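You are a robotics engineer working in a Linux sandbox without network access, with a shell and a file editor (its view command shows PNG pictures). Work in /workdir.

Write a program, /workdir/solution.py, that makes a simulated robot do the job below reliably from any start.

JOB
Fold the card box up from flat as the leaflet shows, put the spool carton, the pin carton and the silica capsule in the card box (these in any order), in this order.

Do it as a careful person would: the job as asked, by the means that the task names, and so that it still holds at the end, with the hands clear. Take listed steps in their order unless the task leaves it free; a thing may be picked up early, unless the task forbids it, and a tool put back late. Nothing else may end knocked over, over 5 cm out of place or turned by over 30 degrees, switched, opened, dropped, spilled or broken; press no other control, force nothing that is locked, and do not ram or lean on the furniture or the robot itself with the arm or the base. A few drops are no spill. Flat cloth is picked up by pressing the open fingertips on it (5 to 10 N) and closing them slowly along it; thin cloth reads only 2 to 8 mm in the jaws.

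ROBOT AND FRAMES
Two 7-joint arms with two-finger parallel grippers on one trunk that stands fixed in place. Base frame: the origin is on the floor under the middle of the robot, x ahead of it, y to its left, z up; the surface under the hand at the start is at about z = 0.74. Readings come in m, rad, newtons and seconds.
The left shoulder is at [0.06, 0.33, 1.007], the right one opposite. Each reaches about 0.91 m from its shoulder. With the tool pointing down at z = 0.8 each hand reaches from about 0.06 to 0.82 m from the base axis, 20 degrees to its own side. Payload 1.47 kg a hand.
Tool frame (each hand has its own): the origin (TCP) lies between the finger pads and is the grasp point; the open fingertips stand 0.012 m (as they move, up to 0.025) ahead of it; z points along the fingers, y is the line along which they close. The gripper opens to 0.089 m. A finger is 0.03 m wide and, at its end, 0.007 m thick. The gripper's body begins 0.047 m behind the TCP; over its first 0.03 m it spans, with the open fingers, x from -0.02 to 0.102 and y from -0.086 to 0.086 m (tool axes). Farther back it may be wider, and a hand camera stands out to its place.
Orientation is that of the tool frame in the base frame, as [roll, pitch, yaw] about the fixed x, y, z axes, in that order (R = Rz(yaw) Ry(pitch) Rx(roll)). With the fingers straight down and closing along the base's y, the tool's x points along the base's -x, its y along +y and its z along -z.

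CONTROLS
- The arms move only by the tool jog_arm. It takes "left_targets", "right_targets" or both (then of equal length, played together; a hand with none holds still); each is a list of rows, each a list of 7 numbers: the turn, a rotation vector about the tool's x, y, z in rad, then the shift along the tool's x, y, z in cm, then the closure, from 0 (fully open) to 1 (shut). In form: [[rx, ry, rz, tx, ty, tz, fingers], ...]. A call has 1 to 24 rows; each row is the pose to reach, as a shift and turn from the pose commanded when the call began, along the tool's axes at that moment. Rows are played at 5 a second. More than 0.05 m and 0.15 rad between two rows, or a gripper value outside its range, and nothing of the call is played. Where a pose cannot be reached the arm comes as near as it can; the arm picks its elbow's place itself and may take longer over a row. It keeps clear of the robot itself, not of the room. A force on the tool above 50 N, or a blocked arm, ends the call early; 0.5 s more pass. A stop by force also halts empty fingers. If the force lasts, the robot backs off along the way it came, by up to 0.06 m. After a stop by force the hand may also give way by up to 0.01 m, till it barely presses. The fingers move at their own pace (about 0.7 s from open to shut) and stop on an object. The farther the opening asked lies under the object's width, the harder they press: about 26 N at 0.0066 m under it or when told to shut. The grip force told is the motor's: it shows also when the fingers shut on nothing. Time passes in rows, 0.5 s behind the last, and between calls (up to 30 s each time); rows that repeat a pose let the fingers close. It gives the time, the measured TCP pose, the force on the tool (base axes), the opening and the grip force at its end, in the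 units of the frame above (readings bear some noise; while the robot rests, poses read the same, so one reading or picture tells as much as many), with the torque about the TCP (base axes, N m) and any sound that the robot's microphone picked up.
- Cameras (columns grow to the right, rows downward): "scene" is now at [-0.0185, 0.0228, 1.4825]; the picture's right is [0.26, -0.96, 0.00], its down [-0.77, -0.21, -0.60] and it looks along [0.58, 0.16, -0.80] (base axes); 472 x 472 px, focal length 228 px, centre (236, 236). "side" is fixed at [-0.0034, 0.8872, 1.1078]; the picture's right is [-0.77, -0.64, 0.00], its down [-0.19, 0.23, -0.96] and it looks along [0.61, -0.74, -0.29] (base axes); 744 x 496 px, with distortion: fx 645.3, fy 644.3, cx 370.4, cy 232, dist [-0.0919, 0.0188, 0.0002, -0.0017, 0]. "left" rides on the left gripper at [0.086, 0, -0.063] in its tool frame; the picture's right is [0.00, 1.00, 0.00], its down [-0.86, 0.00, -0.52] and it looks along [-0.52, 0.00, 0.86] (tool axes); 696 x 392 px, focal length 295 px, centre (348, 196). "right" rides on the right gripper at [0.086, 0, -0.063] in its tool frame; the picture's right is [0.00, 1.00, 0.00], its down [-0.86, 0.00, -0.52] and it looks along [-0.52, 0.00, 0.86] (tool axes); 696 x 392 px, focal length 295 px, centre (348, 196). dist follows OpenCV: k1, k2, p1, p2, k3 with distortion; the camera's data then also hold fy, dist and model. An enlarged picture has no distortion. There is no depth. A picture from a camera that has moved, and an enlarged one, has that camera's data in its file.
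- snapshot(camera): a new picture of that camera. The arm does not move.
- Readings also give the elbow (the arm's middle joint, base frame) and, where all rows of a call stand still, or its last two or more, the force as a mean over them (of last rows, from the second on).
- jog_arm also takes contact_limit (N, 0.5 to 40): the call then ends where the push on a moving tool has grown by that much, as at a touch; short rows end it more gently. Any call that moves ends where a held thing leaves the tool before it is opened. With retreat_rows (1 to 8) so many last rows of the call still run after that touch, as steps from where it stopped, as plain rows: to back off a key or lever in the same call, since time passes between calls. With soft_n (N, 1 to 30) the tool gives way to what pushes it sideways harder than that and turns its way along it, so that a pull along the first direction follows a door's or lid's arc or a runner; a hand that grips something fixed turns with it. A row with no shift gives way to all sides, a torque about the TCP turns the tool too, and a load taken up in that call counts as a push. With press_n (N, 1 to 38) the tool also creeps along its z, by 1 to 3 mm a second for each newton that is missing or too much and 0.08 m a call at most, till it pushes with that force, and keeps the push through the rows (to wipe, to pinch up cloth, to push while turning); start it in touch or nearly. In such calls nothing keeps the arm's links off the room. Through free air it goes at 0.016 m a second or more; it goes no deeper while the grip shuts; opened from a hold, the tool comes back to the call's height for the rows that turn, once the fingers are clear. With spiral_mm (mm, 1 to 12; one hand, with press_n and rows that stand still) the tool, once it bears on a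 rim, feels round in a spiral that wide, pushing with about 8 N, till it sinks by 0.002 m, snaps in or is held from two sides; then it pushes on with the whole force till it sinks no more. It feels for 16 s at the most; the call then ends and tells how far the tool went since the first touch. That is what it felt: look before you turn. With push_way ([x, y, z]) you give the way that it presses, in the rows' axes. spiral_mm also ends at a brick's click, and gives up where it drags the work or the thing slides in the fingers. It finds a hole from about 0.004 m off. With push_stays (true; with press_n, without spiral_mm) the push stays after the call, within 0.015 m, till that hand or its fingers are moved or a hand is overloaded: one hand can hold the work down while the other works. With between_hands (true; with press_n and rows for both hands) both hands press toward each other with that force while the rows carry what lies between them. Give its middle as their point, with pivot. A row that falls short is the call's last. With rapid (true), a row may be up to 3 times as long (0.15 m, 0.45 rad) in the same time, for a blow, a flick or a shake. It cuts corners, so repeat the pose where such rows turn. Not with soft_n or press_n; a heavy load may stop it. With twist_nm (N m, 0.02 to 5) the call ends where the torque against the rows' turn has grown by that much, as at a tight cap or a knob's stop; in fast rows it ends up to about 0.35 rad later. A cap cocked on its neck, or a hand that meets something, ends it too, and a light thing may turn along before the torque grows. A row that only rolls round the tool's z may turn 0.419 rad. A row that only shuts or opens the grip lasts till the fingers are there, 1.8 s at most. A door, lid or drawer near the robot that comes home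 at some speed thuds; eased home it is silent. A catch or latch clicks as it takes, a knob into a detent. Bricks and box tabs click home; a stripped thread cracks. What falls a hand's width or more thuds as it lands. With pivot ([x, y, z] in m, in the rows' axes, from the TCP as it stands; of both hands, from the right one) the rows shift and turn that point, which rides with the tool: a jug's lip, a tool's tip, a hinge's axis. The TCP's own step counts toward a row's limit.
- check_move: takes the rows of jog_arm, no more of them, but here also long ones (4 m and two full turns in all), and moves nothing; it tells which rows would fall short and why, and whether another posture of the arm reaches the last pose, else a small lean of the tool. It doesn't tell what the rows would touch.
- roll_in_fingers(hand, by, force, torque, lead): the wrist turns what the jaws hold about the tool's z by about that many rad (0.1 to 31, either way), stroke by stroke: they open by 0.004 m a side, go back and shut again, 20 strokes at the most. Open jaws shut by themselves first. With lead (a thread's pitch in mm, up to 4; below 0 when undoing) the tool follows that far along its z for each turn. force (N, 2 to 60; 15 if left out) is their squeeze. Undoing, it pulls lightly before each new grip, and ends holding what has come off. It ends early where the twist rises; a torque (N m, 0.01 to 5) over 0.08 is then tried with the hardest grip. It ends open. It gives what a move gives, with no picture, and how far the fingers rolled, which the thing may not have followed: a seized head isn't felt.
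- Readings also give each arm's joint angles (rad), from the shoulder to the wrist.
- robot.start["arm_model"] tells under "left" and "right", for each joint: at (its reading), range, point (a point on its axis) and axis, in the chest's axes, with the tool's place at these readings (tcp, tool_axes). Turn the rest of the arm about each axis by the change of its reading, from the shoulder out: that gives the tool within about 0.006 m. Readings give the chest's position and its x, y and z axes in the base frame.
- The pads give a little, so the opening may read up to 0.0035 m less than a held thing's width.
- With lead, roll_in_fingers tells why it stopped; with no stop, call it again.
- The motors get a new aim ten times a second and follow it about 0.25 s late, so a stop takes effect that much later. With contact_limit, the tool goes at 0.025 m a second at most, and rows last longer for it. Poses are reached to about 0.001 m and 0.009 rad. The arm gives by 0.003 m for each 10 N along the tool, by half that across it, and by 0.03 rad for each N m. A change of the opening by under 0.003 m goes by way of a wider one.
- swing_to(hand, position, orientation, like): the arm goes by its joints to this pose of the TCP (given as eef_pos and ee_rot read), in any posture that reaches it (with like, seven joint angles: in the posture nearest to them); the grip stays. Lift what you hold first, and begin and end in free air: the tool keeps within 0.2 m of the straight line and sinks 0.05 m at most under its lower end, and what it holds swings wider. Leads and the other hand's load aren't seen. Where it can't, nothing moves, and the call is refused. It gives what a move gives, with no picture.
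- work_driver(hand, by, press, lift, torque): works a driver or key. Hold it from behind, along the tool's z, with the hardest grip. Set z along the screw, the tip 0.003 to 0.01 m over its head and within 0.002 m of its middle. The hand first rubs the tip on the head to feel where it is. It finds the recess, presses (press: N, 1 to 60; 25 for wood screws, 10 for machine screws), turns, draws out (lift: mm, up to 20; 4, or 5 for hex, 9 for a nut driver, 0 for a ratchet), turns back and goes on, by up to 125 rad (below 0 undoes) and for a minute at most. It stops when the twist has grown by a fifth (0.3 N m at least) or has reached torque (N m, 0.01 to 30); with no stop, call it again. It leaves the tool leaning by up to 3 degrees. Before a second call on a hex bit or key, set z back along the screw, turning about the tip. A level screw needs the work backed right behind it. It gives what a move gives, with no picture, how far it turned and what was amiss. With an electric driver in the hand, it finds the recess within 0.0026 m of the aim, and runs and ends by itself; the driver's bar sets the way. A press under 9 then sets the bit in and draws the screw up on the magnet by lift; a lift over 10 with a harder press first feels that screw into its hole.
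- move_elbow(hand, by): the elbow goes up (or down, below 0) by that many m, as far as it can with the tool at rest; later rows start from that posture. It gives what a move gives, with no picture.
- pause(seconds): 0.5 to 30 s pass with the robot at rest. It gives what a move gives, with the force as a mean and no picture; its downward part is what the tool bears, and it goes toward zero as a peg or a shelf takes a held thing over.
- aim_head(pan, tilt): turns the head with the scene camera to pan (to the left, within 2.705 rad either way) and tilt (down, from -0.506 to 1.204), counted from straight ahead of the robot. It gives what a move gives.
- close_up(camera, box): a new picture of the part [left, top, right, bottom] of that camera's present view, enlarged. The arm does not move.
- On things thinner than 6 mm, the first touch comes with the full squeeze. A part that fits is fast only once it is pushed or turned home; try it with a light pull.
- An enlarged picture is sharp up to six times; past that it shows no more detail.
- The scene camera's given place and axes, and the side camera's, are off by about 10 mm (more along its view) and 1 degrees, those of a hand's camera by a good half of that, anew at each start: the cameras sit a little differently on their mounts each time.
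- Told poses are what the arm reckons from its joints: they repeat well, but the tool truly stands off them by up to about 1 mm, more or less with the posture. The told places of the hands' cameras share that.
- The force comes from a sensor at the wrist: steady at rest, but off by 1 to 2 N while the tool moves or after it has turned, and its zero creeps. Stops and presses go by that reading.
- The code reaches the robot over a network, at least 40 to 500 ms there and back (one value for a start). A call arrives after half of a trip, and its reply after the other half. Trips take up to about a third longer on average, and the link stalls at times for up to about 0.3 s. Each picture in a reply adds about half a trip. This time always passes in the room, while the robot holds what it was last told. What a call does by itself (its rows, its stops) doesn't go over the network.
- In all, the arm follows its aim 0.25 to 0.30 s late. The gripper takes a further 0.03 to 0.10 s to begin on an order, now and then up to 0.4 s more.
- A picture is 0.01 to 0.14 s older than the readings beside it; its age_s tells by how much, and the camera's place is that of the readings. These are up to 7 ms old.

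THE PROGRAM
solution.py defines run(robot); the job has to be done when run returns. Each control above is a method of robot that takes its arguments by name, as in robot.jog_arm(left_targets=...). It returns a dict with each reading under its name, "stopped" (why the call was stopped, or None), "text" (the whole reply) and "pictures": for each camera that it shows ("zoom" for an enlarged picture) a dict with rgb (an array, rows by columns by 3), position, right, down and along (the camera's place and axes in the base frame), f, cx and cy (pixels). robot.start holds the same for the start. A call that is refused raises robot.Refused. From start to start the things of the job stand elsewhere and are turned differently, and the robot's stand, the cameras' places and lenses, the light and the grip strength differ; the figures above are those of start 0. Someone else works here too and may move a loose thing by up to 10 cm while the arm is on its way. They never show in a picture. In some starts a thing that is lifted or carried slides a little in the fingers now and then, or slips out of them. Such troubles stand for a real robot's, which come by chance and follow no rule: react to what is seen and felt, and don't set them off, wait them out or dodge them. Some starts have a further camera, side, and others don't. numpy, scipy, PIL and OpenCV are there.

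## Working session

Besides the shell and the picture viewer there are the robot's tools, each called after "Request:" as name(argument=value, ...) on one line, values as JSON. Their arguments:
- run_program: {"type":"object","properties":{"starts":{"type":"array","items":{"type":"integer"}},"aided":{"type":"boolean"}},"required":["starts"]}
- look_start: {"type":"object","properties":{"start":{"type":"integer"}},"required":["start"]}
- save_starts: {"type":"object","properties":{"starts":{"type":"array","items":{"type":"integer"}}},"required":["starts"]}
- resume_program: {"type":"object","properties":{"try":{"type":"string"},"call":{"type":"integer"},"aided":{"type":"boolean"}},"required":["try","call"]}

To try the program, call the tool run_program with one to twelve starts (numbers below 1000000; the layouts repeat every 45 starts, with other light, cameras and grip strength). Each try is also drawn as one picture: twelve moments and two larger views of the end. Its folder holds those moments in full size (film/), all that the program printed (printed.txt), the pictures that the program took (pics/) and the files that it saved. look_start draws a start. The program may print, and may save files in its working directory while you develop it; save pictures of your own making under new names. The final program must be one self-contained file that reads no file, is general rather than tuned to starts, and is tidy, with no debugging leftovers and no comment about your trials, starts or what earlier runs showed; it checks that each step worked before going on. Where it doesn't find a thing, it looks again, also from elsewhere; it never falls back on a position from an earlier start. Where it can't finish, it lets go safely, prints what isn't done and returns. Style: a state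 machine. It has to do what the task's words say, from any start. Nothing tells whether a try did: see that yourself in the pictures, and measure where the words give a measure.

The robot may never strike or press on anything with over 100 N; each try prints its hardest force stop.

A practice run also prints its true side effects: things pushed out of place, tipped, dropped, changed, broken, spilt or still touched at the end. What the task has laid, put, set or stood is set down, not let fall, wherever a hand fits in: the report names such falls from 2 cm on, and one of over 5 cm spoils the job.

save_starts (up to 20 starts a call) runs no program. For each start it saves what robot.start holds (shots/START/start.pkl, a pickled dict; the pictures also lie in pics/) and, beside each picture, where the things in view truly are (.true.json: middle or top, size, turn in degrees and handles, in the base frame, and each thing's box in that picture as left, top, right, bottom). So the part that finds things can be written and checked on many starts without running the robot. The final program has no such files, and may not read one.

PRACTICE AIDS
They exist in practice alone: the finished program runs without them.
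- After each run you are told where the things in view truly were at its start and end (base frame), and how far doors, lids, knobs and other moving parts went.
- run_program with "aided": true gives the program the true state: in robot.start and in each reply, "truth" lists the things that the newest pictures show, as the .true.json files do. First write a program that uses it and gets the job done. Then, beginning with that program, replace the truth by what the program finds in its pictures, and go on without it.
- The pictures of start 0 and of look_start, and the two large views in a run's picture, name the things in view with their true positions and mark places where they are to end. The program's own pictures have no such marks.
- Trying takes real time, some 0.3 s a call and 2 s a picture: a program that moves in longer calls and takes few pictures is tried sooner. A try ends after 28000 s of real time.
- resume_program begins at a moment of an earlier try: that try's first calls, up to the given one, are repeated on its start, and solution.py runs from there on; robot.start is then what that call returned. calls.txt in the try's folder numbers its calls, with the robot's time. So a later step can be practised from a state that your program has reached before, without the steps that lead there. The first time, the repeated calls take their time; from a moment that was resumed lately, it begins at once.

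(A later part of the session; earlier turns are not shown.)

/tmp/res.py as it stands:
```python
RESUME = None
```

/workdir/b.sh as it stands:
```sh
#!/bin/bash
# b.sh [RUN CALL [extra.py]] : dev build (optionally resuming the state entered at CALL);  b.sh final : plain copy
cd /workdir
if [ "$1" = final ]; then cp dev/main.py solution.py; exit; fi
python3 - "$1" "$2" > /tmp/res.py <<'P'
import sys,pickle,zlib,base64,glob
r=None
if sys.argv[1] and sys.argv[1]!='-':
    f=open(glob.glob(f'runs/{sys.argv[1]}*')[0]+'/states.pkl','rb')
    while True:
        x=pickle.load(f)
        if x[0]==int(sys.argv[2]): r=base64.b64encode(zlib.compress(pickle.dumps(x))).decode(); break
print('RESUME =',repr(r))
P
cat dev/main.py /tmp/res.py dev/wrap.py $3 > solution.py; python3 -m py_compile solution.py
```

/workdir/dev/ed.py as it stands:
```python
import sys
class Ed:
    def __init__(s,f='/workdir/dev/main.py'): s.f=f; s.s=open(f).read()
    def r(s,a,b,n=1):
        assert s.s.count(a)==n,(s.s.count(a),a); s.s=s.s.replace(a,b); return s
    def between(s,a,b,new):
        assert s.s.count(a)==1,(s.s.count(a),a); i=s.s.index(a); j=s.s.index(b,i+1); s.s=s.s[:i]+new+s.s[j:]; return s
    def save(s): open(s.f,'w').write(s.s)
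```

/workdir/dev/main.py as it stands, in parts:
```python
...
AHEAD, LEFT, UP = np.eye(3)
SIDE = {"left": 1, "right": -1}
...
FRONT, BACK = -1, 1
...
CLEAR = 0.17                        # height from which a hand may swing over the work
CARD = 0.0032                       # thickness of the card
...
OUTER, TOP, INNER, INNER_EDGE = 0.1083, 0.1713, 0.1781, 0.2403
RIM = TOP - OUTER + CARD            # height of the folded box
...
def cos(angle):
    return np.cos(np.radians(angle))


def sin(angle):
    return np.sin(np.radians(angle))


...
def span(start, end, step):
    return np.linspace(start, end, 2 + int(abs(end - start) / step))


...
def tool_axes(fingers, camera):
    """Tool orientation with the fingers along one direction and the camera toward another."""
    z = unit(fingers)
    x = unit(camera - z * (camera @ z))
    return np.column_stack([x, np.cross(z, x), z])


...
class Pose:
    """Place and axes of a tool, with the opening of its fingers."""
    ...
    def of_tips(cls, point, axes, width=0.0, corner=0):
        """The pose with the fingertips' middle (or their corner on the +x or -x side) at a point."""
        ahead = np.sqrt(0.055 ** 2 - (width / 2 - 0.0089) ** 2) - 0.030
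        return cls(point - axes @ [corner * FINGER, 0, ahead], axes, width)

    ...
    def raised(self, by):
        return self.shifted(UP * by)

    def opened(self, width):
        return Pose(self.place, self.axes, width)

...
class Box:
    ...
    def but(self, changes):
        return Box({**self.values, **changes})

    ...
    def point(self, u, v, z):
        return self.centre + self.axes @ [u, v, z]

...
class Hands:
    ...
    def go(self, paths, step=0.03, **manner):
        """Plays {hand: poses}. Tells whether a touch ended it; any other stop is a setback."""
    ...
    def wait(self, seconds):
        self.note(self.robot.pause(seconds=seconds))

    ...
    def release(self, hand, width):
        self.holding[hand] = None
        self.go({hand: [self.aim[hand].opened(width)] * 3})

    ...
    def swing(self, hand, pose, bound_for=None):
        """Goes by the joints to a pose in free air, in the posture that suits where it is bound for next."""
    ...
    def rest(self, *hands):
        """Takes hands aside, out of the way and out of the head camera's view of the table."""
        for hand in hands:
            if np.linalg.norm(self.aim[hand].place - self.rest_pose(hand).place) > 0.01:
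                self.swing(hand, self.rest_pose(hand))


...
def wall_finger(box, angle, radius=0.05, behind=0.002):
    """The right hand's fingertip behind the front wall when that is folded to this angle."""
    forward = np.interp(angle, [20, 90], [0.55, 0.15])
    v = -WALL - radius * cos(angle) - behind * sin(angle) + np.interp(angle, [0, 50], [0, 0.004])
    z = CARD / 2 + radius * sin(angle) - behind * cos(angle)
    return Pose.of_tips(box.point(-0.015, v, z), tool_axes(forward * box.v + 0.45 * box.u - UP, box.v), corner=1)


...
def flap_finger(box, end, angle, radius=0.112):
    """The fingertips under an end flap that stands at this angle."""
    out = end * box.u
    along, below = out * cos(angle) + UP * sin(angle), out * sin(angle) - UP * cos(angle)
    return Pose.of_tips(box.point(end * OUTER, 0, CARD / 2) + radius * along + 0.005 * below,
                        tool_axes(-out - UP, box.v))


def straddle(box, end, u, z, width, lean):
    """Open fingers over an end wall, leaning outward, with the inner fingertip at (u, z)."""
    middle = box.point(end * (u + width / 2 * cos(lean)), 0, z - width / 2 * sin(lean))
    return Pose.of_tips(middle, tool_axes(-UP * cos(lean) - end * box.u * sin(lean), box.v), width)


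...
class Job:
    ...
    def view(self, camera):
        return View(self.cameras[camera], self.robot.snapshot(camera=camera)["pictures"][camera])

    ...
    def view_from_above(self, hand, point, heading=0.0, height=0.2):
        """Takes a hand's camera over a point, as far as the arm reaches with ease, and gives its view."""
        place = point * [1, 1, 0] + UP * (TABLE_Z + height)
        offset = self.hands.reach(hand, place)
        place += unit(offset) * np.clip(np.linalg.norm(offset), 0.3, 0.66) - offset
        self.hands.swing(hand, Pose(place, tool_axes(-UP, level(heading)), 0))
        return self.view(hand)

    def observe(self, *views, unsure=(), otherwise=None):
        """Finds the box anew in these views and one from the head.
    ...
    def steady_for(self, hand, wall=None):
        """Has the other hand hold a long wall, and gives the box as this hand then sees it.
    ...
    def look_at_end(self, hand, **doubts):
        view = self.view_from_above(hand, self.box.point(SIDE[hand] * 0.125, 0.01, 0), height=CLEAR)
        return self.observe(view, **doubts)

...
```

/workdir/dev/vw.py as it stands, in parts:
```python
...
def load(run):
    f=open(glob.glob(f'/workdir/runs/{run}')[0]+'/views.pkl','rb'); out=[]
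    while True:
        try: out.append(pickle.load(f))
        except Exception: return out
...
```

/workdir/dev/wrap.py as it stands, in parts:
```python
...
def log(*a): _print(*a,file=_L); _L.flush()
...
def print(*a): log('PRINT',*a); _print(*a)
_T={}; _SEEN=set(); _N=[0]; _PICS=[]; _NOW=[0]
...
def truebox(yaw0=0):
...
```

View /workdir/dev/m.png

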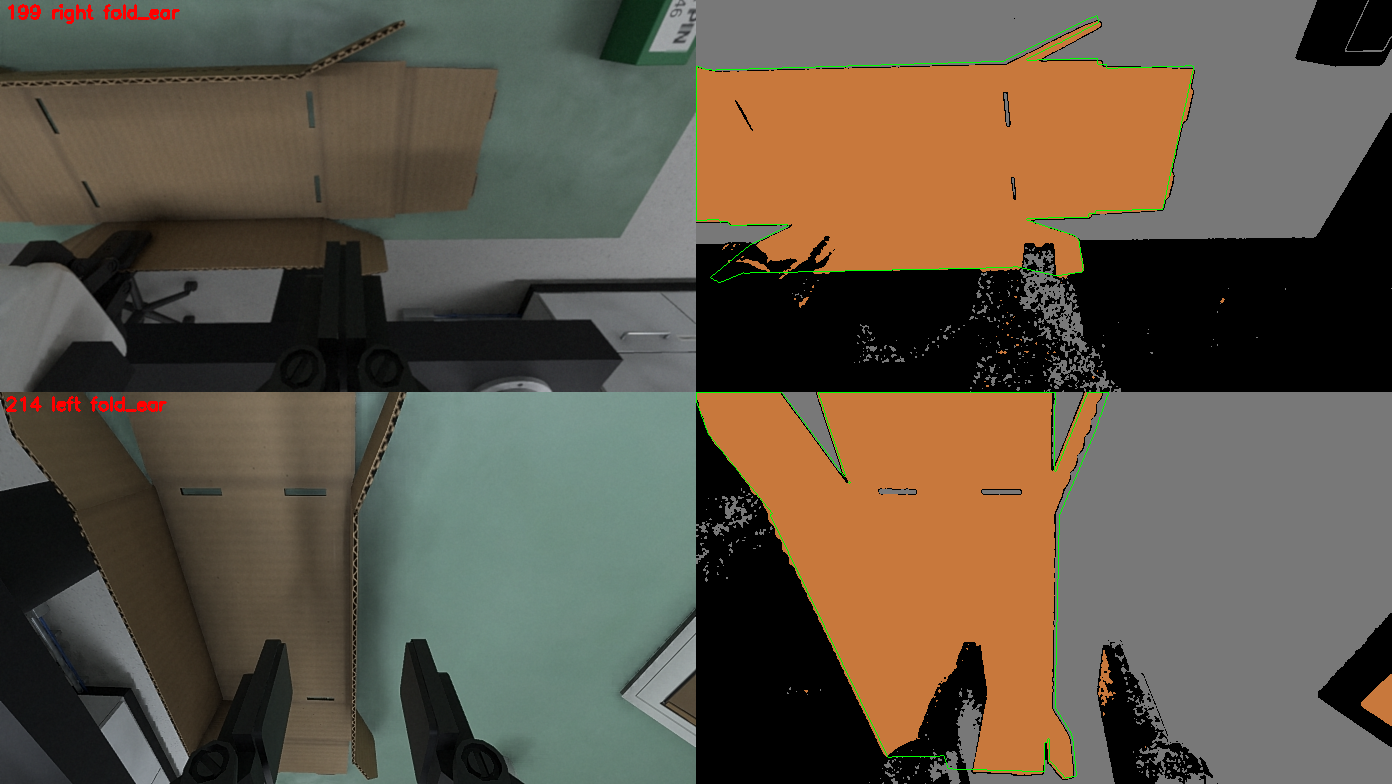

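```bash
cd /workdir && cat dev/e3.py | cut -c1-260; grep -n "def go" -A22 dev/lib.py | cut -c1-220
```

```text
SIDE={'left':1,'right':-1}; OTHER={'left':'right','right':'left'}
cosd=lambda a:np.cos(np.radians(a)); sind=lambda a:np.sin(np.radians(a))
def span(a,b,d): return np.linspace(a,b,2+int(abs(b-a)/d))
def sync(bot,*hs):
    for h in hs: bot.cmd[h]=bot.meas(h).grip(bot.cmd[h].w)
def jl(bot,h): log('     q',h,np.round(bot.last[h+'_joint angles'],2))
def home(bot,h):
    bot.go(**{h:bot.cmd[h].shift(UP*max(0.01,0.9-bot.cmd[h].p[2]))})
    bot.swing(h,Pose([0.42,SIDE[h]*0.27,0.96],frame(-UP,[1,0,0]),0))
def drag(bot,goal):
    for i in range(5):
        B=truebox(bot); log('drag',B.c,B.u)
        if np.linalg.norm(B.c-goal.c)<0.005 and abs(B.u[0])<0.02: break
        P={}
        for h,s in SIDE.items():
            R=frame([sind(20),0,-cosd(20)],[1,0,0]); a=B.P(s*0.14,0,0.0035); b=goal.P(s*0.14,0,0.0035)
            P[h]=[at(p,R,0.02,(-0.015,0,0)) for p in (a,a+(b-a)*1.2)]
        bot.go(**{h:[p[0].shift(UP*0.03)] for h,p in P.items()}); sync(bot,*SIDE)
        bot.go(**{h:[p[0]]*2 for h,p in P.items()},step=0.015)
        bot.go(**{h:[p[0]]*3+[p[1]] for h,p in P.items()},step=0.007,press_n=4,push_way=(R.T@-UP).tolist())
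        bot.go(**{h:bot.cmd[h].shift(UP*0.03) for h in SIDE}); sync(bot,*SIDE)
    for h in SIDE: bot.go(**{h:bot.cmd[h].shift(UP*0.08)})
def wall(bot,lean=30):
    B=truebox(bot); RL=frame(-UP-0.4*B.u,B.u)
    def RR(t): return frame(rot(B.u,-t)@unit(-UP+0.45*B.u),-B.v)
    def F(a,r=0.048,back=0.002):
        return at(B.P(-0.01,-0.0666-r*cosd(a)-back*sind(a)+np.interp(a,[0,50],[0,0.005]),0.0016+r*sind(a)-back*cosd(a)),RR(np.interp(a,[20,90],[lean,0])),0,(-0.015,0,0))
    bot.swing('right',F(0,0.08,-0.13).shift(-B.u*0.06)); bot.swing('left',at(B.P(0.05,0.02,0.13),RL,0))
    H=lambda z: at(B.P(0.02,0.018,z),RL,0.0,(0.015,0,0))
    bot.go(left=[H(0.09)]*3+[H(0.015),H(0.003),H(0.003)],right=[F(0,0.08,-0.06)]*3+[F(0,0.08,-0.03)])
    bot.go(left=[bot.cmd['left']]*4,press_n=26,push_way=(RL.T@-UP).tolist(),push_stays=True); bot.state('press L')
    bot.go(right=[F(0,0.08,0.025),F(0,0.05,0.025)]); bot.state('under'); jl(bot,'right')
    bot.go(right=[F(a) for a in span(-10,162,10)]+[F(162)]*2); bot.state('over'); jl(bot,'right')
    bot.wait(8)
    bot.go(right=[F(a) for a in span(162,65,15)]+[F(65).shift(UP*0.07)]); bot.state('released'); sync(bot,'right')
def unhold(bot,h):
    bot.go(**{h:bot.cmd[h].shift(UP*0.12)}); sync(bot,h)
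def grip(bot,h,u):
    B=truebox(bot); s=SIDE[h]; R=frame(-UP,s*B.u); G=lambda z,w:Pose(B.P(u,-0.0666-0.008,z),R,w)
    bot.swing(h,G(0.15,0.05)); bot.go(**{h:[G(0.13,0.05)]*2+[G(0.05,0.05)]})
    bot.go(**{h:[G(0.05,0.03),G(0.05,0.015).shift(B.v*0.003),G(0.05,0.008).shift(B.v*0.006)]+[G(0.05,0).shift(B.v*0.008)]*3}); bot.state('gripped'); log(bot.meas(h).w)
def ungrip(bot,h):
    c=bot.cmd[h]; bot.go(**{h:[c.grip(0.05)]*3+[c.grip(0.05).shift(UP*0.1)]}); sync(bot,h); bot.state('let go')
def about(p,c,R): return Pose(c+R@(p.p-c),R@p.R,p.w)
def turn(bot):
    B=truebox(bot); home(bot,'right'); grip(bot,'left',0); c=bot.cmd['left']; up=c.shift(UP*0.008)
    bot.go(left=[up]+[about(up,B.c,rot(UP,-a)) for a in span(0,180,7.5)]+[about(c,B.c,rot(UP,180))]*2); bot.state('turned'); jl(bot,'left')
    ungrip(bot,'left')
def ears(bot,h,top=146):
    B=truebox(bot); s=SIDE[h]; R=frame(-UP-0.15*s*B.u,B.v)
    def E(k,a,z=0.016,r=0.04):
        d=s*B.u*cosd(a)-k*B.v*sind(a); n=-s*B.u*sind(a)-k*B.v*cosd(a)
        return at(B.P(s*0.1049,k*0.0716,z)+d*r-n*0.016,R,0)
    bot.swing(h,E(-1,-65,0.13))
    for k in(-1,1):
        bot.go(**{h:[E(k,-65,0.09)]*2+[E(k,-65)]+[E(k,a) for a in span(-65,top,12)]+[E(k,top)]*3}); bot.wait(4); bot.state(f'ear {k}')
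        bot.go(**{h:[E(k,a) for a in span(top,60,15)]+[E(k,60,0.09)]}); bot.state(f'  released')
def flap(B,s,ang,rho=0.112,lean=45):
    o=s*B.u; R=frame(-UP*cosd(lean)-o*sind(lean),B.v)
    return at(B.P(s*0.1083,0,0.0016)+rho*(o*cosd(ang)+UP*sind(ang))+0.005*(o*sind(ang)-UP*cosd(ang)),R,0)
def raise_end(bot,h):
    B=truebox(bot); s=SIDE[h]; g=OTHER[h]; c=bot.cmd[g]; o=s*B.u
    out=flap(B,s,4,0.15)
    bot.swing(h,out.shift(UP*0.12)); 
    bot.go(**{h:[out.shift(UP*0.02),out],g:[c,about(c,B.P(-s*0.2,0,0),rot(np.cross(o,UP),5))]}); bot.state('tilted'); jl(bot,h)
    bot.go(**{h:[flap(B,s,5,0.115)]}); bot.view('side',B.P(0,0,0.05),0.3)
    bot.go(**{h:[flap(B,s,12),flap(B,s,20),flap(B,s,28)]+[flap(B,s,a) for a in span(36,100,8)],g:[bot.cmd[g],about(c,B.P(-s*0.2,0,0),rot(np.cross(o,UP),2.5)),c]}); bot.state('raised'); jl(bot,h)
def roll(bot,h):
    B=truebox(bot); s=SIDE[h]; o=s*B.u
    def T(gam):
        r=np.interp(gam,[100,180,240],[0.042,0.042,0.052]); b=min(gam,180)
        i=np.array([0.1083+0.0068*cosd(b)+r*cosd(gam)+0.0016*sind(gam),0.0646+0.0068*sind(b)+r*sind(gam)-0.0016*cosd(gam)])
        if gam>240: i[1]=0.0204+(gam-240)/30*0.001
        lean=np.interp(gam,[160,180,225,250],[45,40,12,0]); w=min(0.075,(0.1105-i[0])/cosd(lean)+np.interp(gam,[130,175],[0.04,0]))
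        R=frame(-UP*cosd(lean)-o*sind(lean),B.v); mid=i+w/2*np.array([cosd(lean),-sind(lean)])
        return at(B.P(s*mid[0],0,mid[1]),R,w)
    lo=110
    for g in (240,255,270):
        bot.go(**{h:[T(x) for x in span(lo,g,6)]},step=0.015); bot.state(f'roll {g}'); lo=g
    c=bot.cmd[h]; bot.go(**{h:[c.grip(0)]*4}); bot.state('squeezed'); log(bot.meas(h).w)
    bot.go(**{h:[c.grip(0.03)]*3+[c.grip(0.03).shift(UP*0.11)]}); bot.state('done'); sync(bot,h)
def run(robot):
    bot=Bot(robot); bot.state('start')
    for h in SIDE: home(bot,h)
    drag(bot,Box([0.42+0.093,0],np.pi/2))
    wall(bot); unhold(bot,'left'); turn(bot); wall(bot)
    ears(bot,'right'); unhold(bot,'left'); home(bot,'left'); grip(bot,'right',-0.05); ears(bot,'left')
    raise_end(bot,'left'); B=truebox(bot); bot.go(left=[flap(B,1,a) for a in span(100,40,12)]+[flap(B,1,35,0.16)]); bot.state('back'); home(bot,'left')
    ungrip(bot,'right'); home(bot,'right'); grip(bot,'left',0.05); raise_end(bot,'right'); roll(bot,'right'); home(bot,'right'); ungrip(bot,'left'); home(bot,'left')
    grip(bot,'right',-0.05); B=truebox(bot); bot.swing('left',flap(B,1,25,0.17).shift(UP*0.07)); bot.go(left=[flap(B,1,25,0.16)]+[flap(B,1,a) for a in span(25,100,8)]); roll(bot,'left'); home(bot,'left'); ungrip(bot,'right'); home(bot,'right')
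    bot.view('side',B.P(0,0,0.05),0.17)
38:    def go(s,left=None,right=None,step=0.03,turn=0.14,**kw):
39-        paths={h:(p if isinstance(p,list) else [p]) for h,p in(('left',left),('right',right)) if p is not None}
40-        n=max(len(p) for p in paths.values())
41-        rows={h:[] for h in paths}; prev={h:s.cmd[h] for h in paths}
42-        for i in range(n):
43-            nxt={h:p[min(i,len(p)-1)] for h,p in paths.items()}
44-            rv={h:Rot.from_matrix(prev[h].R.T@nxt[h].R).as_rotvec() for h in paths}
45-            k=max(1,int(np.ceil(max(max(np.linalg.norm(nxt[h].p-prev[h].p)/step,np.linalg.norm(rv[h])/turn) for h in paths)-1e-6)))
46-            for h in paths:
47-                a,b=prev[h],nxt[h]
48-                for j in range(1,k+1):
49-                    t=j/k; rows[h].append(Pose(a.p+(b.p-a.p)*t,a.R@Rot.from_rotvec(rv[h]*t).as_matrix(),a.w+(b.w-a.w)*t))
50-            prev=nxt
51-        N=len(next(iter(rows.values())))
52-        for i in range(0,N,24):
53-            args={}
54-            for h in paths:
55-                c=s.cmd[h]
56-                args[h+'_targets']=[[*map(float,Rot.from_matrix(c.R.T@q.R).as_rotvec()),*map(float,c.R.T@(q.p-c.p)*100),float(np.clip(1-q.w/OPEN,0,1))] for q in rows[h][i:i+24]]
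57-            r=s.note(s.r.jog_arm(**args,**kw)); s.n+=1
58-            extra=[l for l in r['text'].split('\n') if not l.startswith(('left_','right_','chest','head','time')) and 'joints allow' not in l]
59-            if extra: log('   !',[e.replace('the force on the tool changed by as much as was asked; the commanded pose now lies on the row\'s line, as far along as the tool got','touch') for e in extra])
60-            for h in paths:
```

```bash
cd /workdir && grep -v "\['stops so far" runs/022_start31/log.txt | sed "s/, 'stops so far[^]]*//" | cut -c1-230 | awk '/STATE raise_end/{p=1} p' | grep -v "item \(spool\|pin\)" | head -80
```

```text
[231] t=492 STATE raise_end clicks 0
  [234] obs [0.2, 0.0] 0.3s (0.366,0.041,1.2) err(-1.8,0.3,-0.3) Wf=87/88 Wb=88/88 Elf=88/88 Elb=90/90 Erf=88/88 Erb=91/90
  [243] obs [0.6, 0.0] 0.4s (0.367,0.042,1.4) err(-1.6,0.7,-0.2) Wf=86/88 Wb=88/88 Elf=88/88 Elb=90/90 Ol=50/48 Erf=87/88 Erb=91/90
[243] t=516 STATE raise_end clicks 0
  [250] obs [0.3, 0.0] 0.3s (0.367,0.041,1.9) err(-1.9,-0.2,0.1) Wf=86/88 Wb=89/88 Elf=88/88 Elb=90/90 Ol=49/48 Erf=87/88 Erb=91/90
  [255] obs [0.9, 0.0] 0.3s (0.366,0.040,1.7) err(-0.5,-0.4,-0.2) Wf=89/88 Wb=89/88 Elf=88/88 Elb=90/90 Ol=47/48 Erf=87/88 Erb=92/90
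  [264] obs [0.1, 0.0] 0.4s (0.367,0.040,1.8) err(-0.5,-0.8,-0.3) Wf=88/88 Wb=89/88 Elf=88/88 Elb=90/90 Ol=46/48 Erf=87/88 Erb=93/90 Or=49/48
[264] t=561 STATE raise_end clicks 0
[264] t=561 STATE roll_end clicks 0
  [267] obs [0.1, 0.0] 0.5s (0.366,0.040,1.9) err(-0.7,-0.4,-0.2) Wf=88/88 Wb=89/88 Elf=88/88 Elb=90/90 Ol=46/48 Erf=87/88 Erb=94/90 Or=49/48
PRINT roll_end: the right hand shut to 20 mm instead of 10 mm
[278] t=600 STATE roll_end clicks 0
  [282] obs [0.2, 0.0] 0.4s (0.365,0.041,2.1) err(-1.6,-0.3,0.1) Wf=86/88 Wb=89/88 Elf=88/88 Elb=91/90 Ol=48/48 Erf=87/88 Erb=94/89 Or=52/51 Tr=48/53 Ir=48/44
  [287] obs [0.3, 0.0] 0.3s (0.365,0.039,1.8) err(-0.5,-1.3,-0.3) Wf=89/88 Wb=89/88 Elf=88/88 Elb=91/90 Ol=46/48 Erf=87/88 Erb=94/89 Or=52/51 Tr=49/53 Ir=47/44
   ![293] jog_arm ['heard: click, click']
  [298] obs [1.3, 0.0] 0.4s (0.365,0.039,1.8) err(-0.5,-1.2,-0.1) Wf=88/88 Wb=88/87 Elf=88/88 Elb=91/90 Ol=45/48 Erf=86/90 Erb=94/90 Or=91/90 Tr=82/80 Ir=98/99
  [304] obs [0.1, 0.0] 0.3s (0.365,0.039,1.8) err(-0.3,-1.0,-0.1) Wf=88/88 Wb=88/87 Elf=88/88 Elb=91/90 Ol=44/48 Erf=86/90 Erb=94/90 Or=91/90 Tr=89/94 Ir=90/86
[304] t=653 STATE roll_end clicks 2
  [311] obs [0.0, 0.1] 0.3s (0.364,0.042,1.9) err(-1.4,1.1,-0.0) Wf=89/88 Wb=88/87 Elf=88/88 Elb=91/90 Ol=49/48 Erf=85/90 Erb=94/90 Or=89/90 Tr=89/94 Ir=90/86
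  [316] obs [0.5, 0.0] 0.4s (0.362,0.041,1.7) err(-1.9,1.0,-0.4) Wf=86/88 Wb=87/87 Elf=88/88 Elb=91/90 Ol=49/48 Erf=85/90 Erb=94/90 Or=88/90 Tr=89/94 Ir=90/86
PRINT roll_end: the left hand shut to 19 mm instead of 10 mm
[327] t=714 STATE roll_end clicks 2
  [331] obs [0.0, 0.0] 0.3s (0.362,0.042,1.7) err(-1.4,1.1,-0.2) Wf=89/88 Wb=88/87 Elf=88/88 Elb=91/88 Ol=52/52 Tl=49/53 Il=49/46 Erf=85/90 Erb=94/90 Or=89/90 Tr=89/94 Ir=90/86
  [336] obs [0.2, 0.0] 0.2s (0.360,0.043,1.8) err(-2.1,2.0,0.0) Wf=86/88 Wb=87/87 Elf=88/88 Elb=91/88 Ol=53/51 Tl=48/53 Il=47/46 Erf=85/90 Erb=94/90 Or=87/90 Tr=89/94 Ir=90/86
   ![342] jog_arm ['heard: click, click']
  [347] obs [0.3, 0.0] 0.2s (0.360,0.042,1.7) err(-2.0,1.4,-0.2) Wf=86/88 Wb=87/87 Elf=86/90 Elb=91/90 Ol=90/90 Tl=81/80 Il=98/99 Erf=85/90 Erb=94/90 Or=88/90 Tr=89/94 Ir=90/86
  [353] obs [0.0, 0.0] 0.4s (0.360,0.042,1.8) err(-1.8,1.2,-0.2) Wf=86/88 Wb=87/87 Elf=85/90 Elb=91/90 Ol=90/90 Tl=89/93 Il=90/86 Erf=85/90 Erb=94/90 Or=88/90 Tr=89/94 Ir=90/86
[353] t=766 STATE roll_end clicks 4
[353] t=766 STATE pack clicks 4
  [358] obs [0.0] 0.2s (0.361,0.042,1.8) err(-1.3,0.7,-0.3) Wf=85/88 Wb=88/87 Elf=84/90 Elb=91/90 Ol=89/90 Tl=89/93 Il=90/86 Erf=84/90 Erb=94/90 Or=89/90 Tr=88/94 Ir=90/86
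  [370] obs [0.5, 0.0] 0.4s (0.360,0.041,1.8) err(-1.8,0.9,-0.2) Wf=85/88 Wb=87/87 Elf=85/90 Elb=91/90 Ol=89/90 Tl=87/93 Il=90/86 Erf=84/90 Erb=94/90 Or=89/90 Tr=88/94 Ir=90/86
   ![373] jog_arm ['stopped in row 4 (left hand): touch']
[376] t=812 STATE pack clicks 4
  [378] obs [0.0] 0.2s (0.361,0.042,1.8) err(-1.3,0.6,-0.3) Wf=84/88 Wb=88/87 Elf=84/90 Elb=91/90 Ol=90/90 Tl=87/93 Il=90/86 Erf=84/90 Erb=94/90 Or=89/90 Tr=88/94 Ir=90/86
  [390] obs [5.6, 2.1] 0.4s (0.361,0.042,1.7) err(-0.3,1.7,-0.2) Wf=87/88 Wb=88/87 Elf=85/90 Elb=91/90 Ol=91/90 Tl=86/93 Il=90/86 Erf=84/90 Erb=94/90 Or=87/90 Tr=86/94 Ir=90/86
   ![393] jog_arm ['stopped in row 4 (right hand): touch']
[396] t=849 STATE pack clicks 4
  [398] obs [2.3] 0.2s (0.361,0.042,1.8) err(-1.3,1.3,-0.3) Wf=86/88 Wb=88/87 Elf=85/90 Elb=91/90 Ol=90/90 Tl=86/93 Il=90/86 Erf=83/90 Erb=94/90 Or=88/90 Tr=86/94 Ir=90/86
  [399] item silica capsule [ 0.4014 -0.3932] 60 err [-0.6 -0.2] 0 z0.757 tilt 0
  [402] item silica capsule [ 0.4012 -0.3932] 60 err [-0.8 -0.2] 0 z0.757 tilt 0
  [404] item silica capsule None ([0.494, -0.409, 0.757], 0)
PRINT pack: the silica capsule is no longer under the hand
[406] t=864 STATE pack clicks 4
  [407] obs [2.3] 0.2s (0.361,0.042,1.8) err(-1.2,0.7,-0.3) Wf=85/88 Wb=88/87 Elf=84/90 Elb=91/90 Ol=90/90 Tl=85/93 Il=90/86 Erf=83/90 Erb=94/90 Or=89/90 Tr=85/94 Ir=90/86
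  [408] item silica capsule [ 0.4931 -0.4099] 60 err [-0.9 -0.9] 0 z0.757 tilt 0
  [411] item silica capsule [ 0.4929 -0.4096] 0 err [-1.1 -0.6] -0 z0.757 tilt 0
  [413] item silica capsule [ 0.4925 -0.4103] -60 err [-1.5 -1.3] -0 z0.757 tilt 0
  [420] obs [4.1, 2.5] 0.3s (0.361,0.041,1.8) err(-0.7,0.9,-0.1) Wf=92/88 Wb=85/87 Elf=83/90 Elb=91/90 Ol=90/90 Tl=84/93 Il=90/86 Erf=83/90 Erb=94/90 Or=89/90 Tr=85/94 Ir=90/86
   ![423] jog_arm ['stopped in row 4 (right hand): touch']
  [426] item silica capsule [0.3628 0.0416] 60 err [ 1.8 -1.4] -0 z0.76 tilt 0
[426] t=899 STATE pack clicks 4
[426] t=899 STATE check clicks 4
  [429] obs [1.8, 2.4] 0.4s (0.361,0.043,1.7) err(-0.9,2.8,-0.2) Wf=90/88 Wb=88/87 Elf=85/90 Elb=89/90 Ol=93/90 Tl=84/93 Il=90/86 Erf=82/90 Erb=94/90 Or=86/90 Tr=84/94 Ir=90/86
  [428] item silica capsule [0.3606 0.0418] 60 err [-0.4 -1.2] -0 z0.76 tilt 0
PRINT The box is folded and holds the spool carton, the pin carton and the silica capsule.
END 430 907.7 real 688
  [430] end (0.361,0.043,1.7) err(-1.3,2.5,-0.3) Wf=90/88 Wb=88/87 Elf=85/90 Elb=89/90 Ol=93/90 Tl=84/93 Il=90/86 Erf=82/90 Erb=94/90 Or=86/90 Tr=84/94 Ir=90/86
```

```bash
cd /workdir && cat > dev/x1.py <<'E'

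def roll_fingers(box, end, angle):
    radius, top = np.interp(angle, [180, 240], [0.042, 0.052]), min(angle, 180)
    u = OUTER + (INNER - TOP) * cos(top) + radius * cos(angle) + CARD / 2 * sin(angle)
    z = max(RIM - CARD / 2 + (INNER - TOP) * sin(top) + radius * sin(angle) - CARD / 2 * cos(angle), np.interp(angle,[245,270],[0.018,0.022]))
    lean = np.interp(angle, [160, 180, 220, 245, 270], [45, 40, 12, -8, -1])
    backed = (OUTER + 0.002 - u) / cos(lean) + (RIM - z) * max(0, -sin(lean))
    return straddle(box, end, u, z, min(0.075, backed + np.interp(angle, [130, 175], [0.04, 0])), lean)
def st(j,h,tag):
    r=j.hands.reply; t=truebox(); e=SIDE[h]
    log(f"  {tag}: O{t['outer',e]:.0f} T{t['top',e]:.0f} I{t['inner',e]:.0f} E{t['ear',e,-1]:.0f},{t['ear',e,1]:.0f} w{r[h+'_grip_width']:.4f}/{j.hands.aim[h].width:.4f} g{r[h+'_finger_force']} F{r[h+'_wrist_force']} z{_T['card box']['centre'][2]} tilt{_T['card box']['tilt']}")
def EXPERIMENT(j):
    hands=j.hands
    for hand,stops in(('right',(230,245,252,258,264,270)),('left',(270,))):
        end=SIDE[hand]; box=j.steady_for(hand)
        path = [flap_finger(box, end, 22, 0.16)] + [flap_finger(box, end, angle) for angle in span(22, 100, 8)]
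        hands.swing(hand, path[0].raised(0.11)); lo=110
        for g in stops:
            hands.go({hand: path+[roll_fingers(box, end, a) for a in span(lo, g, 5)]}, step=0.015); st(j,hand,g); path=[]; lo=g
        hands.go({hand: [hands.aim[hand].opened(0)] * 4}); st(j,hand,'squeeze')
        hands.release(hand, 0.0105); st(j,hand,'rel')
        hands.go({hand: [hands.aim[hand].raised(-0.004)] * 2}, step=0.002); st(j,hand,'down')
        hands.release(hand, 0.03); st(j,hand,'open')
        creases = [(name, end) for name in ("outer", "top", "inner")]
        j.box = box.but(dict(zip(creases, (90, 82, 98)))); j.look_at_end(hand, otherwise=dict(zip(creases, (52, 50, 50))))
E
python3 - <<'E'
import sys; sys.path.insert(0,'/workdir/dev')
from ed import Ed
Ed().r('''        self.table = np.linalg.norm(self.tint, axis=2) < 0.09
''','''        self.table = np.linalg.norm(self.tint, axis=2) < 0.09
        if self.table.any():
            self.table &= self.light > np.median(self.light[self.table]) - 0.8
''').save()
E
./b.sh 022_start31 264 dev/x1.py; python3 - <<'E'
import pickle
f=open('/workdir/runs/022_start31/states.pkl','rb')
while True:
    try: x=pickle.load(f); print(x[:2],end=' ')
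    except EOFError: break
E
```

```text
(0, 'survey') (23, 'make_room') (39, 'make_room') (44, 'slide') (53, 'slide') (59, 'slide') (65, 'slide') (71, 'slide') (77, 'slide') (78, 'fold_wall') (97, 'make_room') (102, 'turn_box') (113, 'turn_box') (115, 'fold_wall') (131, 'make_room') (136, 'fold_ear') (153, 'fold_ear') (173, 'fold_ear') (182, 'fold_ear') (188, 'fold_ear') (194, 'fold_ear') (211, 'fold_ear') (231, 'fold_ear') (231, 'raise_end') (243, 'raise_end') (264, 'raise_end') (264, 'roll_end') (278, 'roll_end') (304, 'roll_end') (327, 'roll_end') (353, 'roll_end') (353, 'pack') (376, 'pack') (396, 'pack') (406, 'pack') (426, 'pack') (426, 'check') 
```

Request:
resume_program(try="022_start31", call=264, aided=true)

```text
start 31: the program ran to its end; ended at 569 s after 6 calls; force stops 1, the hardest at 50 N; side effects: none; picture: runs/023_start31/film.png
truly, at the start (base frame, m): card box middle [0.438, -0.131, 0.741], turned 135.0 degrees; spool carton middle [0.52, 0.276, 0.756], turned -46.0 degrees; card box inside top [0.435, -0.134, 0.743], turned 135.0 degrees; pin carton middle [0.639, -0.349, 0.756], turned 158.0 degrees; silica capsule middle [0.402, -0.393, 0.757], turned -68.0 degrees; card box front wall middle [0.508, -0.061, 0.741], turned to 0.0 degrees (shut 90.0, open 0.0); card box left back ear middle [0.465, -0.295, 0.741], turned to 0.0 degrees (shut 90.0, open 0.0); card box right front ear middle [0.411, 0.033, 0.741], turned to 0.0 degrees (shut 90.0, open 0.0); card box back wall middle [0.369, -0.2, 0.741], turned to 0.0 degrees (shut 90.0, open 0.0); card box left outer wall middle [0.537, -0.23, 0.741], turned to 0.0 degrees (shut 90.0, open 0.0); card box left front ear middle [0.602, -0.158, 0.741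], turned to 0.0 degrees (shut 90.0, open 0.0); card box left wall top middle [0.562, -0.254, 0.741], turned to 0.0 degrees (shut 90.0, open 0.0); leaflet middle [0.808, 0.098, 0.873], turned -82.0 degrees; card box left inner wall middle [0.586, -0.279, 0.741], turned to 0.0 degrees (shut 90.0, open 0.0); card box right outer wall middle [0.339, -0.032, 0.741], turned to 0.0 degrees (shut 90.0, open 0.0); card box right wall top middle [0.314, -0.007, 0.741], turned to 0.0 degrees (shut 90.0, open 0.0)
truly, at the end (base frame, m): card box middle [0.369, 0.037, 0.741], turned -88.0 degrees; spool carton middle [0.562, 0.34, 0.756], turned -90.0 degrees; card box inside top [0.373, 0.037, 0.743], turned -88.0 degrees; pin carton middle [0.639, -0.349, 0.756], turned 158.0 degrees; silica capsule middle [0.402, -0.393, 0.757], turned -68.0 degrees; card box front wall middle [0.272, 0.035, 0.747], turned to 9.1 degrees (shut 90.0, open 0.0); card box left front ear middle [0.27, 0.169, 0.746], turned to 0.0 degrees (shut 90.0, open 0.0); card box left outer wall middle [0.366, 0.177, 0.742], turned to 0.0 degrees (shut 90.0, open 0.0); card box right back ear middle [0.41, -0.067, 0.773], turned to 89.8 degrees (shut 90.0, open 0.0); card box left back ear middle [0.404, 0.143, 0.773], turned to 89.6 degrees (shut 90.0, open 0.0); card box right wall top middle [0.374, -0.138, 0.742], turned to -0.0 degrees (shut 90.0, open 0.0); card box right outer wall middle [0.373, -0.103, 0.742], turned to 0.0 degrees (shut 90.0, open 0.0); card box right inner wall middle [0.375, -0.172, 0.742], turned to 0.0 degrees (shut 90.0, open 0.0); card box left wall top middle [0.365, 0.212, 0.742], turned to 0.0 degrees (shut 90.0, open 0.0); card box right front ear middle [0.277,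 -0.1, 0.746], turned to 0.2 degrees (shut 90.0, open 0.0); card box back wall middle [0.437, 0.039, 0.773], turned to 88.0 degrees (shut 90.0, open 0.0)
truly, parts that move: card box front wall turns from 90 (shut) to 0 (open) degrees: 0 at the start, 0 to 16.4 on the way, 9.1 at the end; card box left back ear turns from 90 (shut) to 0 (open) degrees: 0 at the start, -63.6 to 154.3 on the way, 89.6 at the end; card box right front ear turns from 90 (shut) to 0 (open) degrees: 0 at the start, 0 to 0.3 on the way, 0.2 at the end; card box back wall turns from 90 (shut) to 0 (open) degrees: 0 at the start, 0 to 156.5 on the way, 88 at the end; card box left outer wall turns from 90 (shut) to 0 (open) degrees: 0 at the start, 0 to 0.2 on the way, 0 at the end; card box left front ear turns from 90 (shut) to 0 (open) degrees: 0 at the start, 0 to 0 on the way, 0 at the end; card box left wall top turns from 90 (shut) to 0 (open) degrees: 0 at the start, 0 to 0.1 on the way, 0 at the end; card box left inner wall turns from 90 (shut) to 0 (open) degrees: 0 at the start, 0 to 0 on the way, -0 at the end
CRASH
```

```bash
cd /workdir && sed -n 120,130p runs/023_start31/calls.txt; awk '($1>=84 && $1<=92) || ($1>=119 && $1<=126)' runs/022_start31/moves.txt | cut -c1-250; cat > dev/x2.py <<'E'

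def st(j,tag):
    r=j.hands.reply; t=truebox()
    log(f"  {tag}: x{t['x']:.4f} yaw{t['yaw']:.1f} W{t['wall',-1]:.1f} L{r['left_wrist_force']} R{r['right_wrist_force']} {r['right_eef_pos']} z{_T['card box']['centre'][2]} tilt{_T['card box']['tilt']}")
def EXPERIMENT(self):
        hands, wall = self.hands, ("wall", FRONT)
        hands.rest("right")
        box = self.observe(self.view_from_above("left", self.box.centre + 0.02 * AHEAD), unsure=[wall])
        axes = tool_axes(-UP - 0.4 * box.u, box.u)
        pin = Pose.of_tips(box.point(0.025, 0.012, CARD), axes, corner=1)
        hands.swing("left", pin.raised(CLEAR - 0.02))
        way_in, first = [wall_finger(box, 0, 0.082, 0.025), wall_finger(box, 0, 0.05, 0.025)], -10
        hands.swing("right", way_in[0].raised(0.13), way_in[0])
        hands.go({"left": [pin.raised(0.1)] * 3 + [pin.raised(0.012), pin, pin], "right": [way_in[0].raised(0.07)]})
        hands.go({"left": [pin] * 4}, press_n=26, push_way=(-UP @ axes).tolist(), push_stays=True); st(self,'pin')
        for i in range(3): hands.wait(0.5); st(self,'wait')
        for r in (0.082,0.06,0.055,0.0525,0.05):
            hands.go({'right':[wall_finger(box,0,r,0.025)]}); st(self,r)
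        self.view('right'); self.view('left')
        for a in (-20,-15,-10,0,10,20,30):
            hands.go({'right':[wall_finger(box,a)]}); st(self,a)
E
./b.sh 022_start31 78 dev/x2.py
```

```text
120 232.5 s swing_to
121 235.3 s jog_arm
122 237.0 s jog_arm
123 240.9 s jog_arm
124 248.8 s pause
125 251.3 s jog_arm
126 252.4 s jog_arm
127 256.0 s swing_to
128 258.1 s jog_arm
129 260.4 s swing_to
130 260.8 s snapshot
85 149.7 swing_to  l [0.3849 0.0615 0.921 ] F[-0.4  0.1 -0.8] w0.0000 q[ 0.5 -0.2  0.1  2.5  0.5  0.7  1.8]
86 153.2 swing_to  r [0.2012 0.015  0.8601] F[ 0.4 -0.3  0.6] w0.0000 q[ 1.4 -0.   0.3  2.7  1.8 -0.5 -0.1]
87 156.6 jog_arm [] l [0.3846 0.0608 0.7711] F[-0.2  0.4 -0.4] w0.0000 q[0.6 0.2 0.1 2.5 1.  0.3 1.3] | r [0.201  0.0149 0.8006] F[ 0.6 -0.1  0.3] w0.0000 q[ 1.5  0.2  0.2  2.8  1.2 -0.6  0.5]
88 158.3 jog_arm ['press_n', 'push_way', 'push_stays'] l [0.3856 0.0604 0.7701] F[-8.3  4.7 26.3] w0.0000 q[0.6 0.2 0.1 2.5 1.  0.3 1.3]
89 164.9 jog_arm [] r [0.3357 0.0161 0.7873] F[-14.2  -8.8  25.4] w0.0000 q[-0.1  0.3  0.9  2.7  0.  -0.1  0.7]
90 172.8 pause  l [0.3888 0.0594 0.7704] F[-3.1  2.7 26.3] w0.0000 q[0.6 0.2 0.1 2.5 1.  0.3 1.3] | r [0.339  0.0164 0.7825] F[-4.4 -1.1  7.3] w0.0000 q[-0.1  0.3  0.9  2.7  0.  -0.1  0.7]
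91 175.4 jog_arm [] r [0.2686 0.0145 0.8038] F[ 0.5 -0.7  0.4] w0.0000 q[ 0.1  0.1  1.   2.8  0.4 -0.3  0.7]
92 178.1 jog_arm [] r [0.2669 0.0144 0.9099] F[ 0.2 -0.1  0.3] w0.0000 q[ 1.2 -0.4 -0.2  2.8 -0.2  0.2  1.2]
119 229.1 swing_to  l [0.3811 0.0624 0.9215] F[ 0.1  0.4 -1. ] w0.0300 q[ 0.5 -0.2  0.1  2.5  0.5  0.7  1.8]
120 232.8 swing_to  r [0.1949 0.0213 0.8601] F[0.4 0.  0.5] w0.0000 q[ 1.5  0.   0.2  2.6  1.8 -0.5 -0.1]
121 235.6 jog_arm [] l [0.381  0.0623 0.7711] F[ 0.1  0.3 -0.7] w0.0000 q[0.6 0.2 0.1 2.5 1.  0.3 1.3] | r [0.1958 0.0216 0.8001] F[ 0.3 -0.3  0.7] w0.0000 q[ 1.5  0.2  0.2  2.8  1.3 -0.6  0.5]
122 237.3 jog_arm ['press_n', 'push_way', 'push_stays'] l [0.3816 0.0619 0.7704] F[-7.9  4.2 28. ] w0.0000 q[0.6 0.2 0.1 2.5 1.  0.3 1.3]
123 243.8 jog_arm [] r [0.3304 0.0193 0.7881] F[-12.2  -5.4  21.9] w0.0000 q[-0.   0.3  0.9  2.7  0.4 -0.1  0.5]
124 251.7 pause  l [0.3852 0.0607 0.7704] F[-3.6  2.4 26.9] w0.0000 q[0.6 0.2 0.1 2.5 1.  0.3 1.3] | r [0.334  0.0191 0.7831] F[-3.6 -0.2  8.1] w0.0000 q[ 0.   0.3  0.9  2.7  0.4 -0.1  0.5]
125 254.4 jog_arm [] r [0.2626 0.0204 0.8035] F[ 0.9 -0.3  0.9] w0.0000 q[ 0.3  0.1  0.9  2.8  0.7 -0.3  0.6]
126 256.4 jog_arm [] r [0.262  0.019  0.9104] F[ 0.4 -0.2  1.2] w0.0000 q[ 1.1 -0.4 -0.   2.8 -0.2  0.2  1.2]
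```

Request:
resume_program(try="022_start31", call=78, aided=true)

```text
start 31: the program ran to its end; ended at 179 s after 28 calls; force stops 0; side effects: sample box is still touched; sample box back is still touched; picture: runs/024_start31/film.png
truly, at the start (base frame, m): card box middle [0.438, -0.131, 0.741], turned 135.0 degrees; spool carton middle [0.52, 0.276, 0.756], turned -46.0 degrees; card box inside top [0.435, -0.134, 0.743], turned 135.0 degrees; pin carton middle [0.639, -0.349, 0.756], turned 158.0 degrees; silica capsule middle [0.402, -0.393, 0.757], turned -68.0 degrees; card box front wall middle [0.508, -0.061, 0.741], turned to 0.0 degrees (shut 90.0, open 0.0); card box left back ear middle [0.465, -0.295, 0.741], turned to 0.0 degrees (shut 90.0, open 0.0); card box right front ear middle [0.411, 0.033, 0.741], turned to 0.0 degrees (shut 90.0, open 0.0); card box back wall middle [0.369, -0.2, 0.741], turned to 0.0 degrees (shut 90.0, open 0.0); card box left outer wall middle [0.537, -0.23, 0.741], turned to 0.0 degrees (shut 90.0, open 0.0); card box left front ear middle [0.602, -0.158, 0.741], turned to 0.0 degrees (shut 90.0, open 0.0); card box left wall top middle [0.562, -0.254, 0.741], turned to 0.0 degrees (shut 90.0, open 0.0); leaflet middle [0.808, 0.098, 0.873], turned -82.0 degrees; card box left inner wall middle [0.586, -0.279, 0.741], turned to 0.0 degrees (shut 90.0, open 0.0); card box right outer wall middle [0.339, -0.032, 0.741], turned to 0.0 degrees (shut 90.0, open 0.0); card box right wall top middle [0.314, -0.007, 0.741], turned to 0.0 degrees (shut 90.0, open 0.0)
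truly, at the end (base frame, m): card box middle [0.378, 0.038, 0.741], turned 92.0 degrees; spool carton middle [0.562, 0.34, 0.756], turned -90.0 degrees; card box inside top [0.374, 0.038, 0.743], turned 92.0 degrees; pin carton middle [0.639, -0.349, 0.756], turned 158.0 degrees; silica capsule middle [0.402, -0.393, 0.757], turned -68.0 degrees; card box back wall middle [0.285, 0.035, 0.759], turned to 32.9 degrees (shut 90.0, open 0.0); card box front wall middle [0.476, 0.042, 0.742], turned to 0.3 degrees (shut 90.0, open 0.0); card box right outer wall middle [0.373, 0.178, 0.741], turned to 0.0 degrees (shut 90.0, open 0.0); card box left back ear middle [0.292, -0.1, 0.758], turned to 0.0 degrees (shut 90.0, open 0.0); card box right front ear middle [0.47, 0.177, 0.742], turned to 0.0 degrees (shut 90.0, open 0.0); card box right back ear middle [0.281, 0.169, 0.758], turned to 0.0 degrees (shut 90.0, open 0.0); card box right wall top middle [0.371, 0.213, 0.742], turned to 0.1 degrees (shut 90.0, open 0.0); card box left outer wall middle [0.384, -0.102, 0.742], turned to 0.1 degrees (shut 90.0, open 0.0); card box left front ear middle [0.48, -0.093, 0.742], turned to 0.0 degrees (shut 90.0, open 0.0); card box right inner wall middle [0.37, 0.247, 0.742], turned to 0.1 degrees (shut 90.0, open 0.0); card box left wall top middle [0.385, -0.137, 0.742], turned to 0.1 degrees (shut 90.0, open 0.0)
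truly, parts that move: card box front wall turns from 90 (shut) to 0 (open) degrees: 0 at the start, 0 to 0.3 on the way, 0.3 at the end; card box left back ear turns from 90 (shut) to 0 (open) degrees: 0 at the start, 0 to 0 on the way, 0 at the end; card box right front ear turns from 90 (shut) to 0 (open) degrees: 0 at the start, 0 to 0 on the way, 0 at the end; card box back wall turns from 90 (shut) to 0 (open) degrees: 0 at the start, 0 to 32.9 on the way, 32.9 at the end; card box left outer wall turns from 90 (shut) to 0 (open) degrees: 0 at the start, 0 to 0.1 on the way, 0.1 at the end; card box left front ear turns from 90 (shut) to 0 (open) degrees: 0 at the start, 0 to 0 on the way, 0 at the end; card box left wall top turns from 90 (shut) to 0 (open) degrees: 0 at the start, 0 to 0.1 on the way, 0.1 at the end; card box left inner wall turns from 90 (shut) to 0 (open) degrees: 0 at the start, 0 to 0 on the way, 0 at the end
```

```bash
cd /workdir && cat runs/024*/log.txt | cut -c1-220
```

```text
  [85] obs [1.0, 0.0] 0.5s (0.373,0.041,1.5) err(-1.0,0.6,-0.3) 
  pin: x0.3752 yaw1.5 W0.0 L[-8.4, 5.7, 28.2] R[0.2, 0.1, 0.4] [0.2006, 0.0151, 0.8003] z0.741 tilt0
  wait: x0.3752 yaw1.5 W0.0 L[-8.1, 5.7, 26.8] R[0.1, 0.0, 0.3] [0.2006, 0.0152, 0.8004] z0.741 tilt0
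  wait: x0.3752 yaw1.5 W0.0 L[-8.3, 5.6, 26.4] R[0.1, 0.0, 0.4] [0.2006, 0.0152, 0.8003] z0.741 tilt0
  wait: x0.3752 yaw1.5 W0.0 L[-8.2, 5.4, 26.3] R[0.2, -0.2, 0.3] [0.2006, 0.0152, 0.8003] z0.741 tilt0
  0.082: x0.3752 yaw1.5 W0.0 L[-8.1, 5.4, 26.4] R[0.0, -0.2, 0.7] [0.2002, 0.0154, 0.7306] z0.741 tilt0
  0.06: x0.3752 yaw1.5 W0.0 L[-8.0, 5.2, 27.0] R[0.2, 0.1, 0.5] [0.2228, 0.0153, 0.7309] z0.741 tilt0
  0.055: x0.3752 yaw1.7 W0.0 L[-7.8, 5.2, 26.1] R[0.1, -0.2, 0.4] [0.2277, 0.0161, 0.7308] z0.741 tilt0
  0.0525: x0.3752 yaw1.7 W0.0 L[-7.5, 5.0, 26.0] R[0.4, -0.3, 0.5] [0.2307, 0.0159, 0.7311] z0.741 tilt0
  0.05: x0.3752 yaw1.7 W0.0 L[-7.8, 5.3, 26.5] R[0.2, -0.1, 0.5] [0.2331, 0.0164, 0.7304] z0.741 tilt0
  -20: x0.3764 yaw1.8 W3.4 L[-5.5, 3.2, 24.1] R[-1.9, -0.4, -1.2] [0.2349, 0.0155, 0.7359] z0.741 tilt0
  -15: x0.3766 yaw1.8 W6.2 L[-6.9, 4.0, 27.1] R[-0.4, -0.6, -1.0] [0.235, 0.0153, 0.7397] z0.741 tilt0
  -10: x0.3766 yaw1.8 W7.4 L[-6.8, 3.7, 26.7] R[-0.9, -0.9, -1.1] [0.2335, 0.0159, 0.744] z0.741 tilt0
  0: x0.3766 yaw1.9 W11.9 L[-6.8, 3.7, 27.1] R[-1.6, -0.4, -3.0] [0.2326, 0.016, 0.7524] z0.741 tilt0
  10: x0.3772 yaw2.1 W17.2 L[-5.5, 3.4, 25.9] R[-2.3, -0.3, -3.7] [0.2329, 0.016, 0.7609] z0.741 tilt0
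  20: x0.3778 yaw2.1 W24.4 L[-5.2, 3.1, 25.7] R[-2.7, -0.6, -3.6] [0.2355, 0.0157, 0.7689] z0.741 tilt0
  30: x0.3782 yaw2.1 W32.9 L[-4.9, 3.3, 25.4] R[-2.8, -0.4, -2.9] [0.2404, 0.0157, 0.7786] z0.741 tilt0
END 106 179.3 real 32
  [106] end (0.373,0.041,1.5) err(-4.8,2.4,-0.6) Wf=1/33
```

```bash
cd /workdir && python3 - <<'E'
s=open('dev/x2.py').read()
s=s[:s.index("        for i in range(3): hands.wait")]+'''        for r in (0.05,0.05,0.048,0.046,0.044,0.042,0.04):
            try:
                hands.go({'right':[way_in[0],wall_finger(box,0,r,0.025)]+[wall_finger(box,a,r) for a in (-10,0)]}); st(self,r)
            except Setback as e:
                st(self,'STOP'); log(hands.reply['text']); self.view('right'); self.view('left'); self.robot.snapshot(camera='scene'); break
            hands.go({'right':[wall_finger(box,0,r,0.025),way_in[0],way_in[0].raised(0.07)]}); st(self,'  back')
'''
open('dev/x2.py','w').write(s)
E
./b.sh 022_start31 78 dev/x2.py
```

```text
(no output)
```

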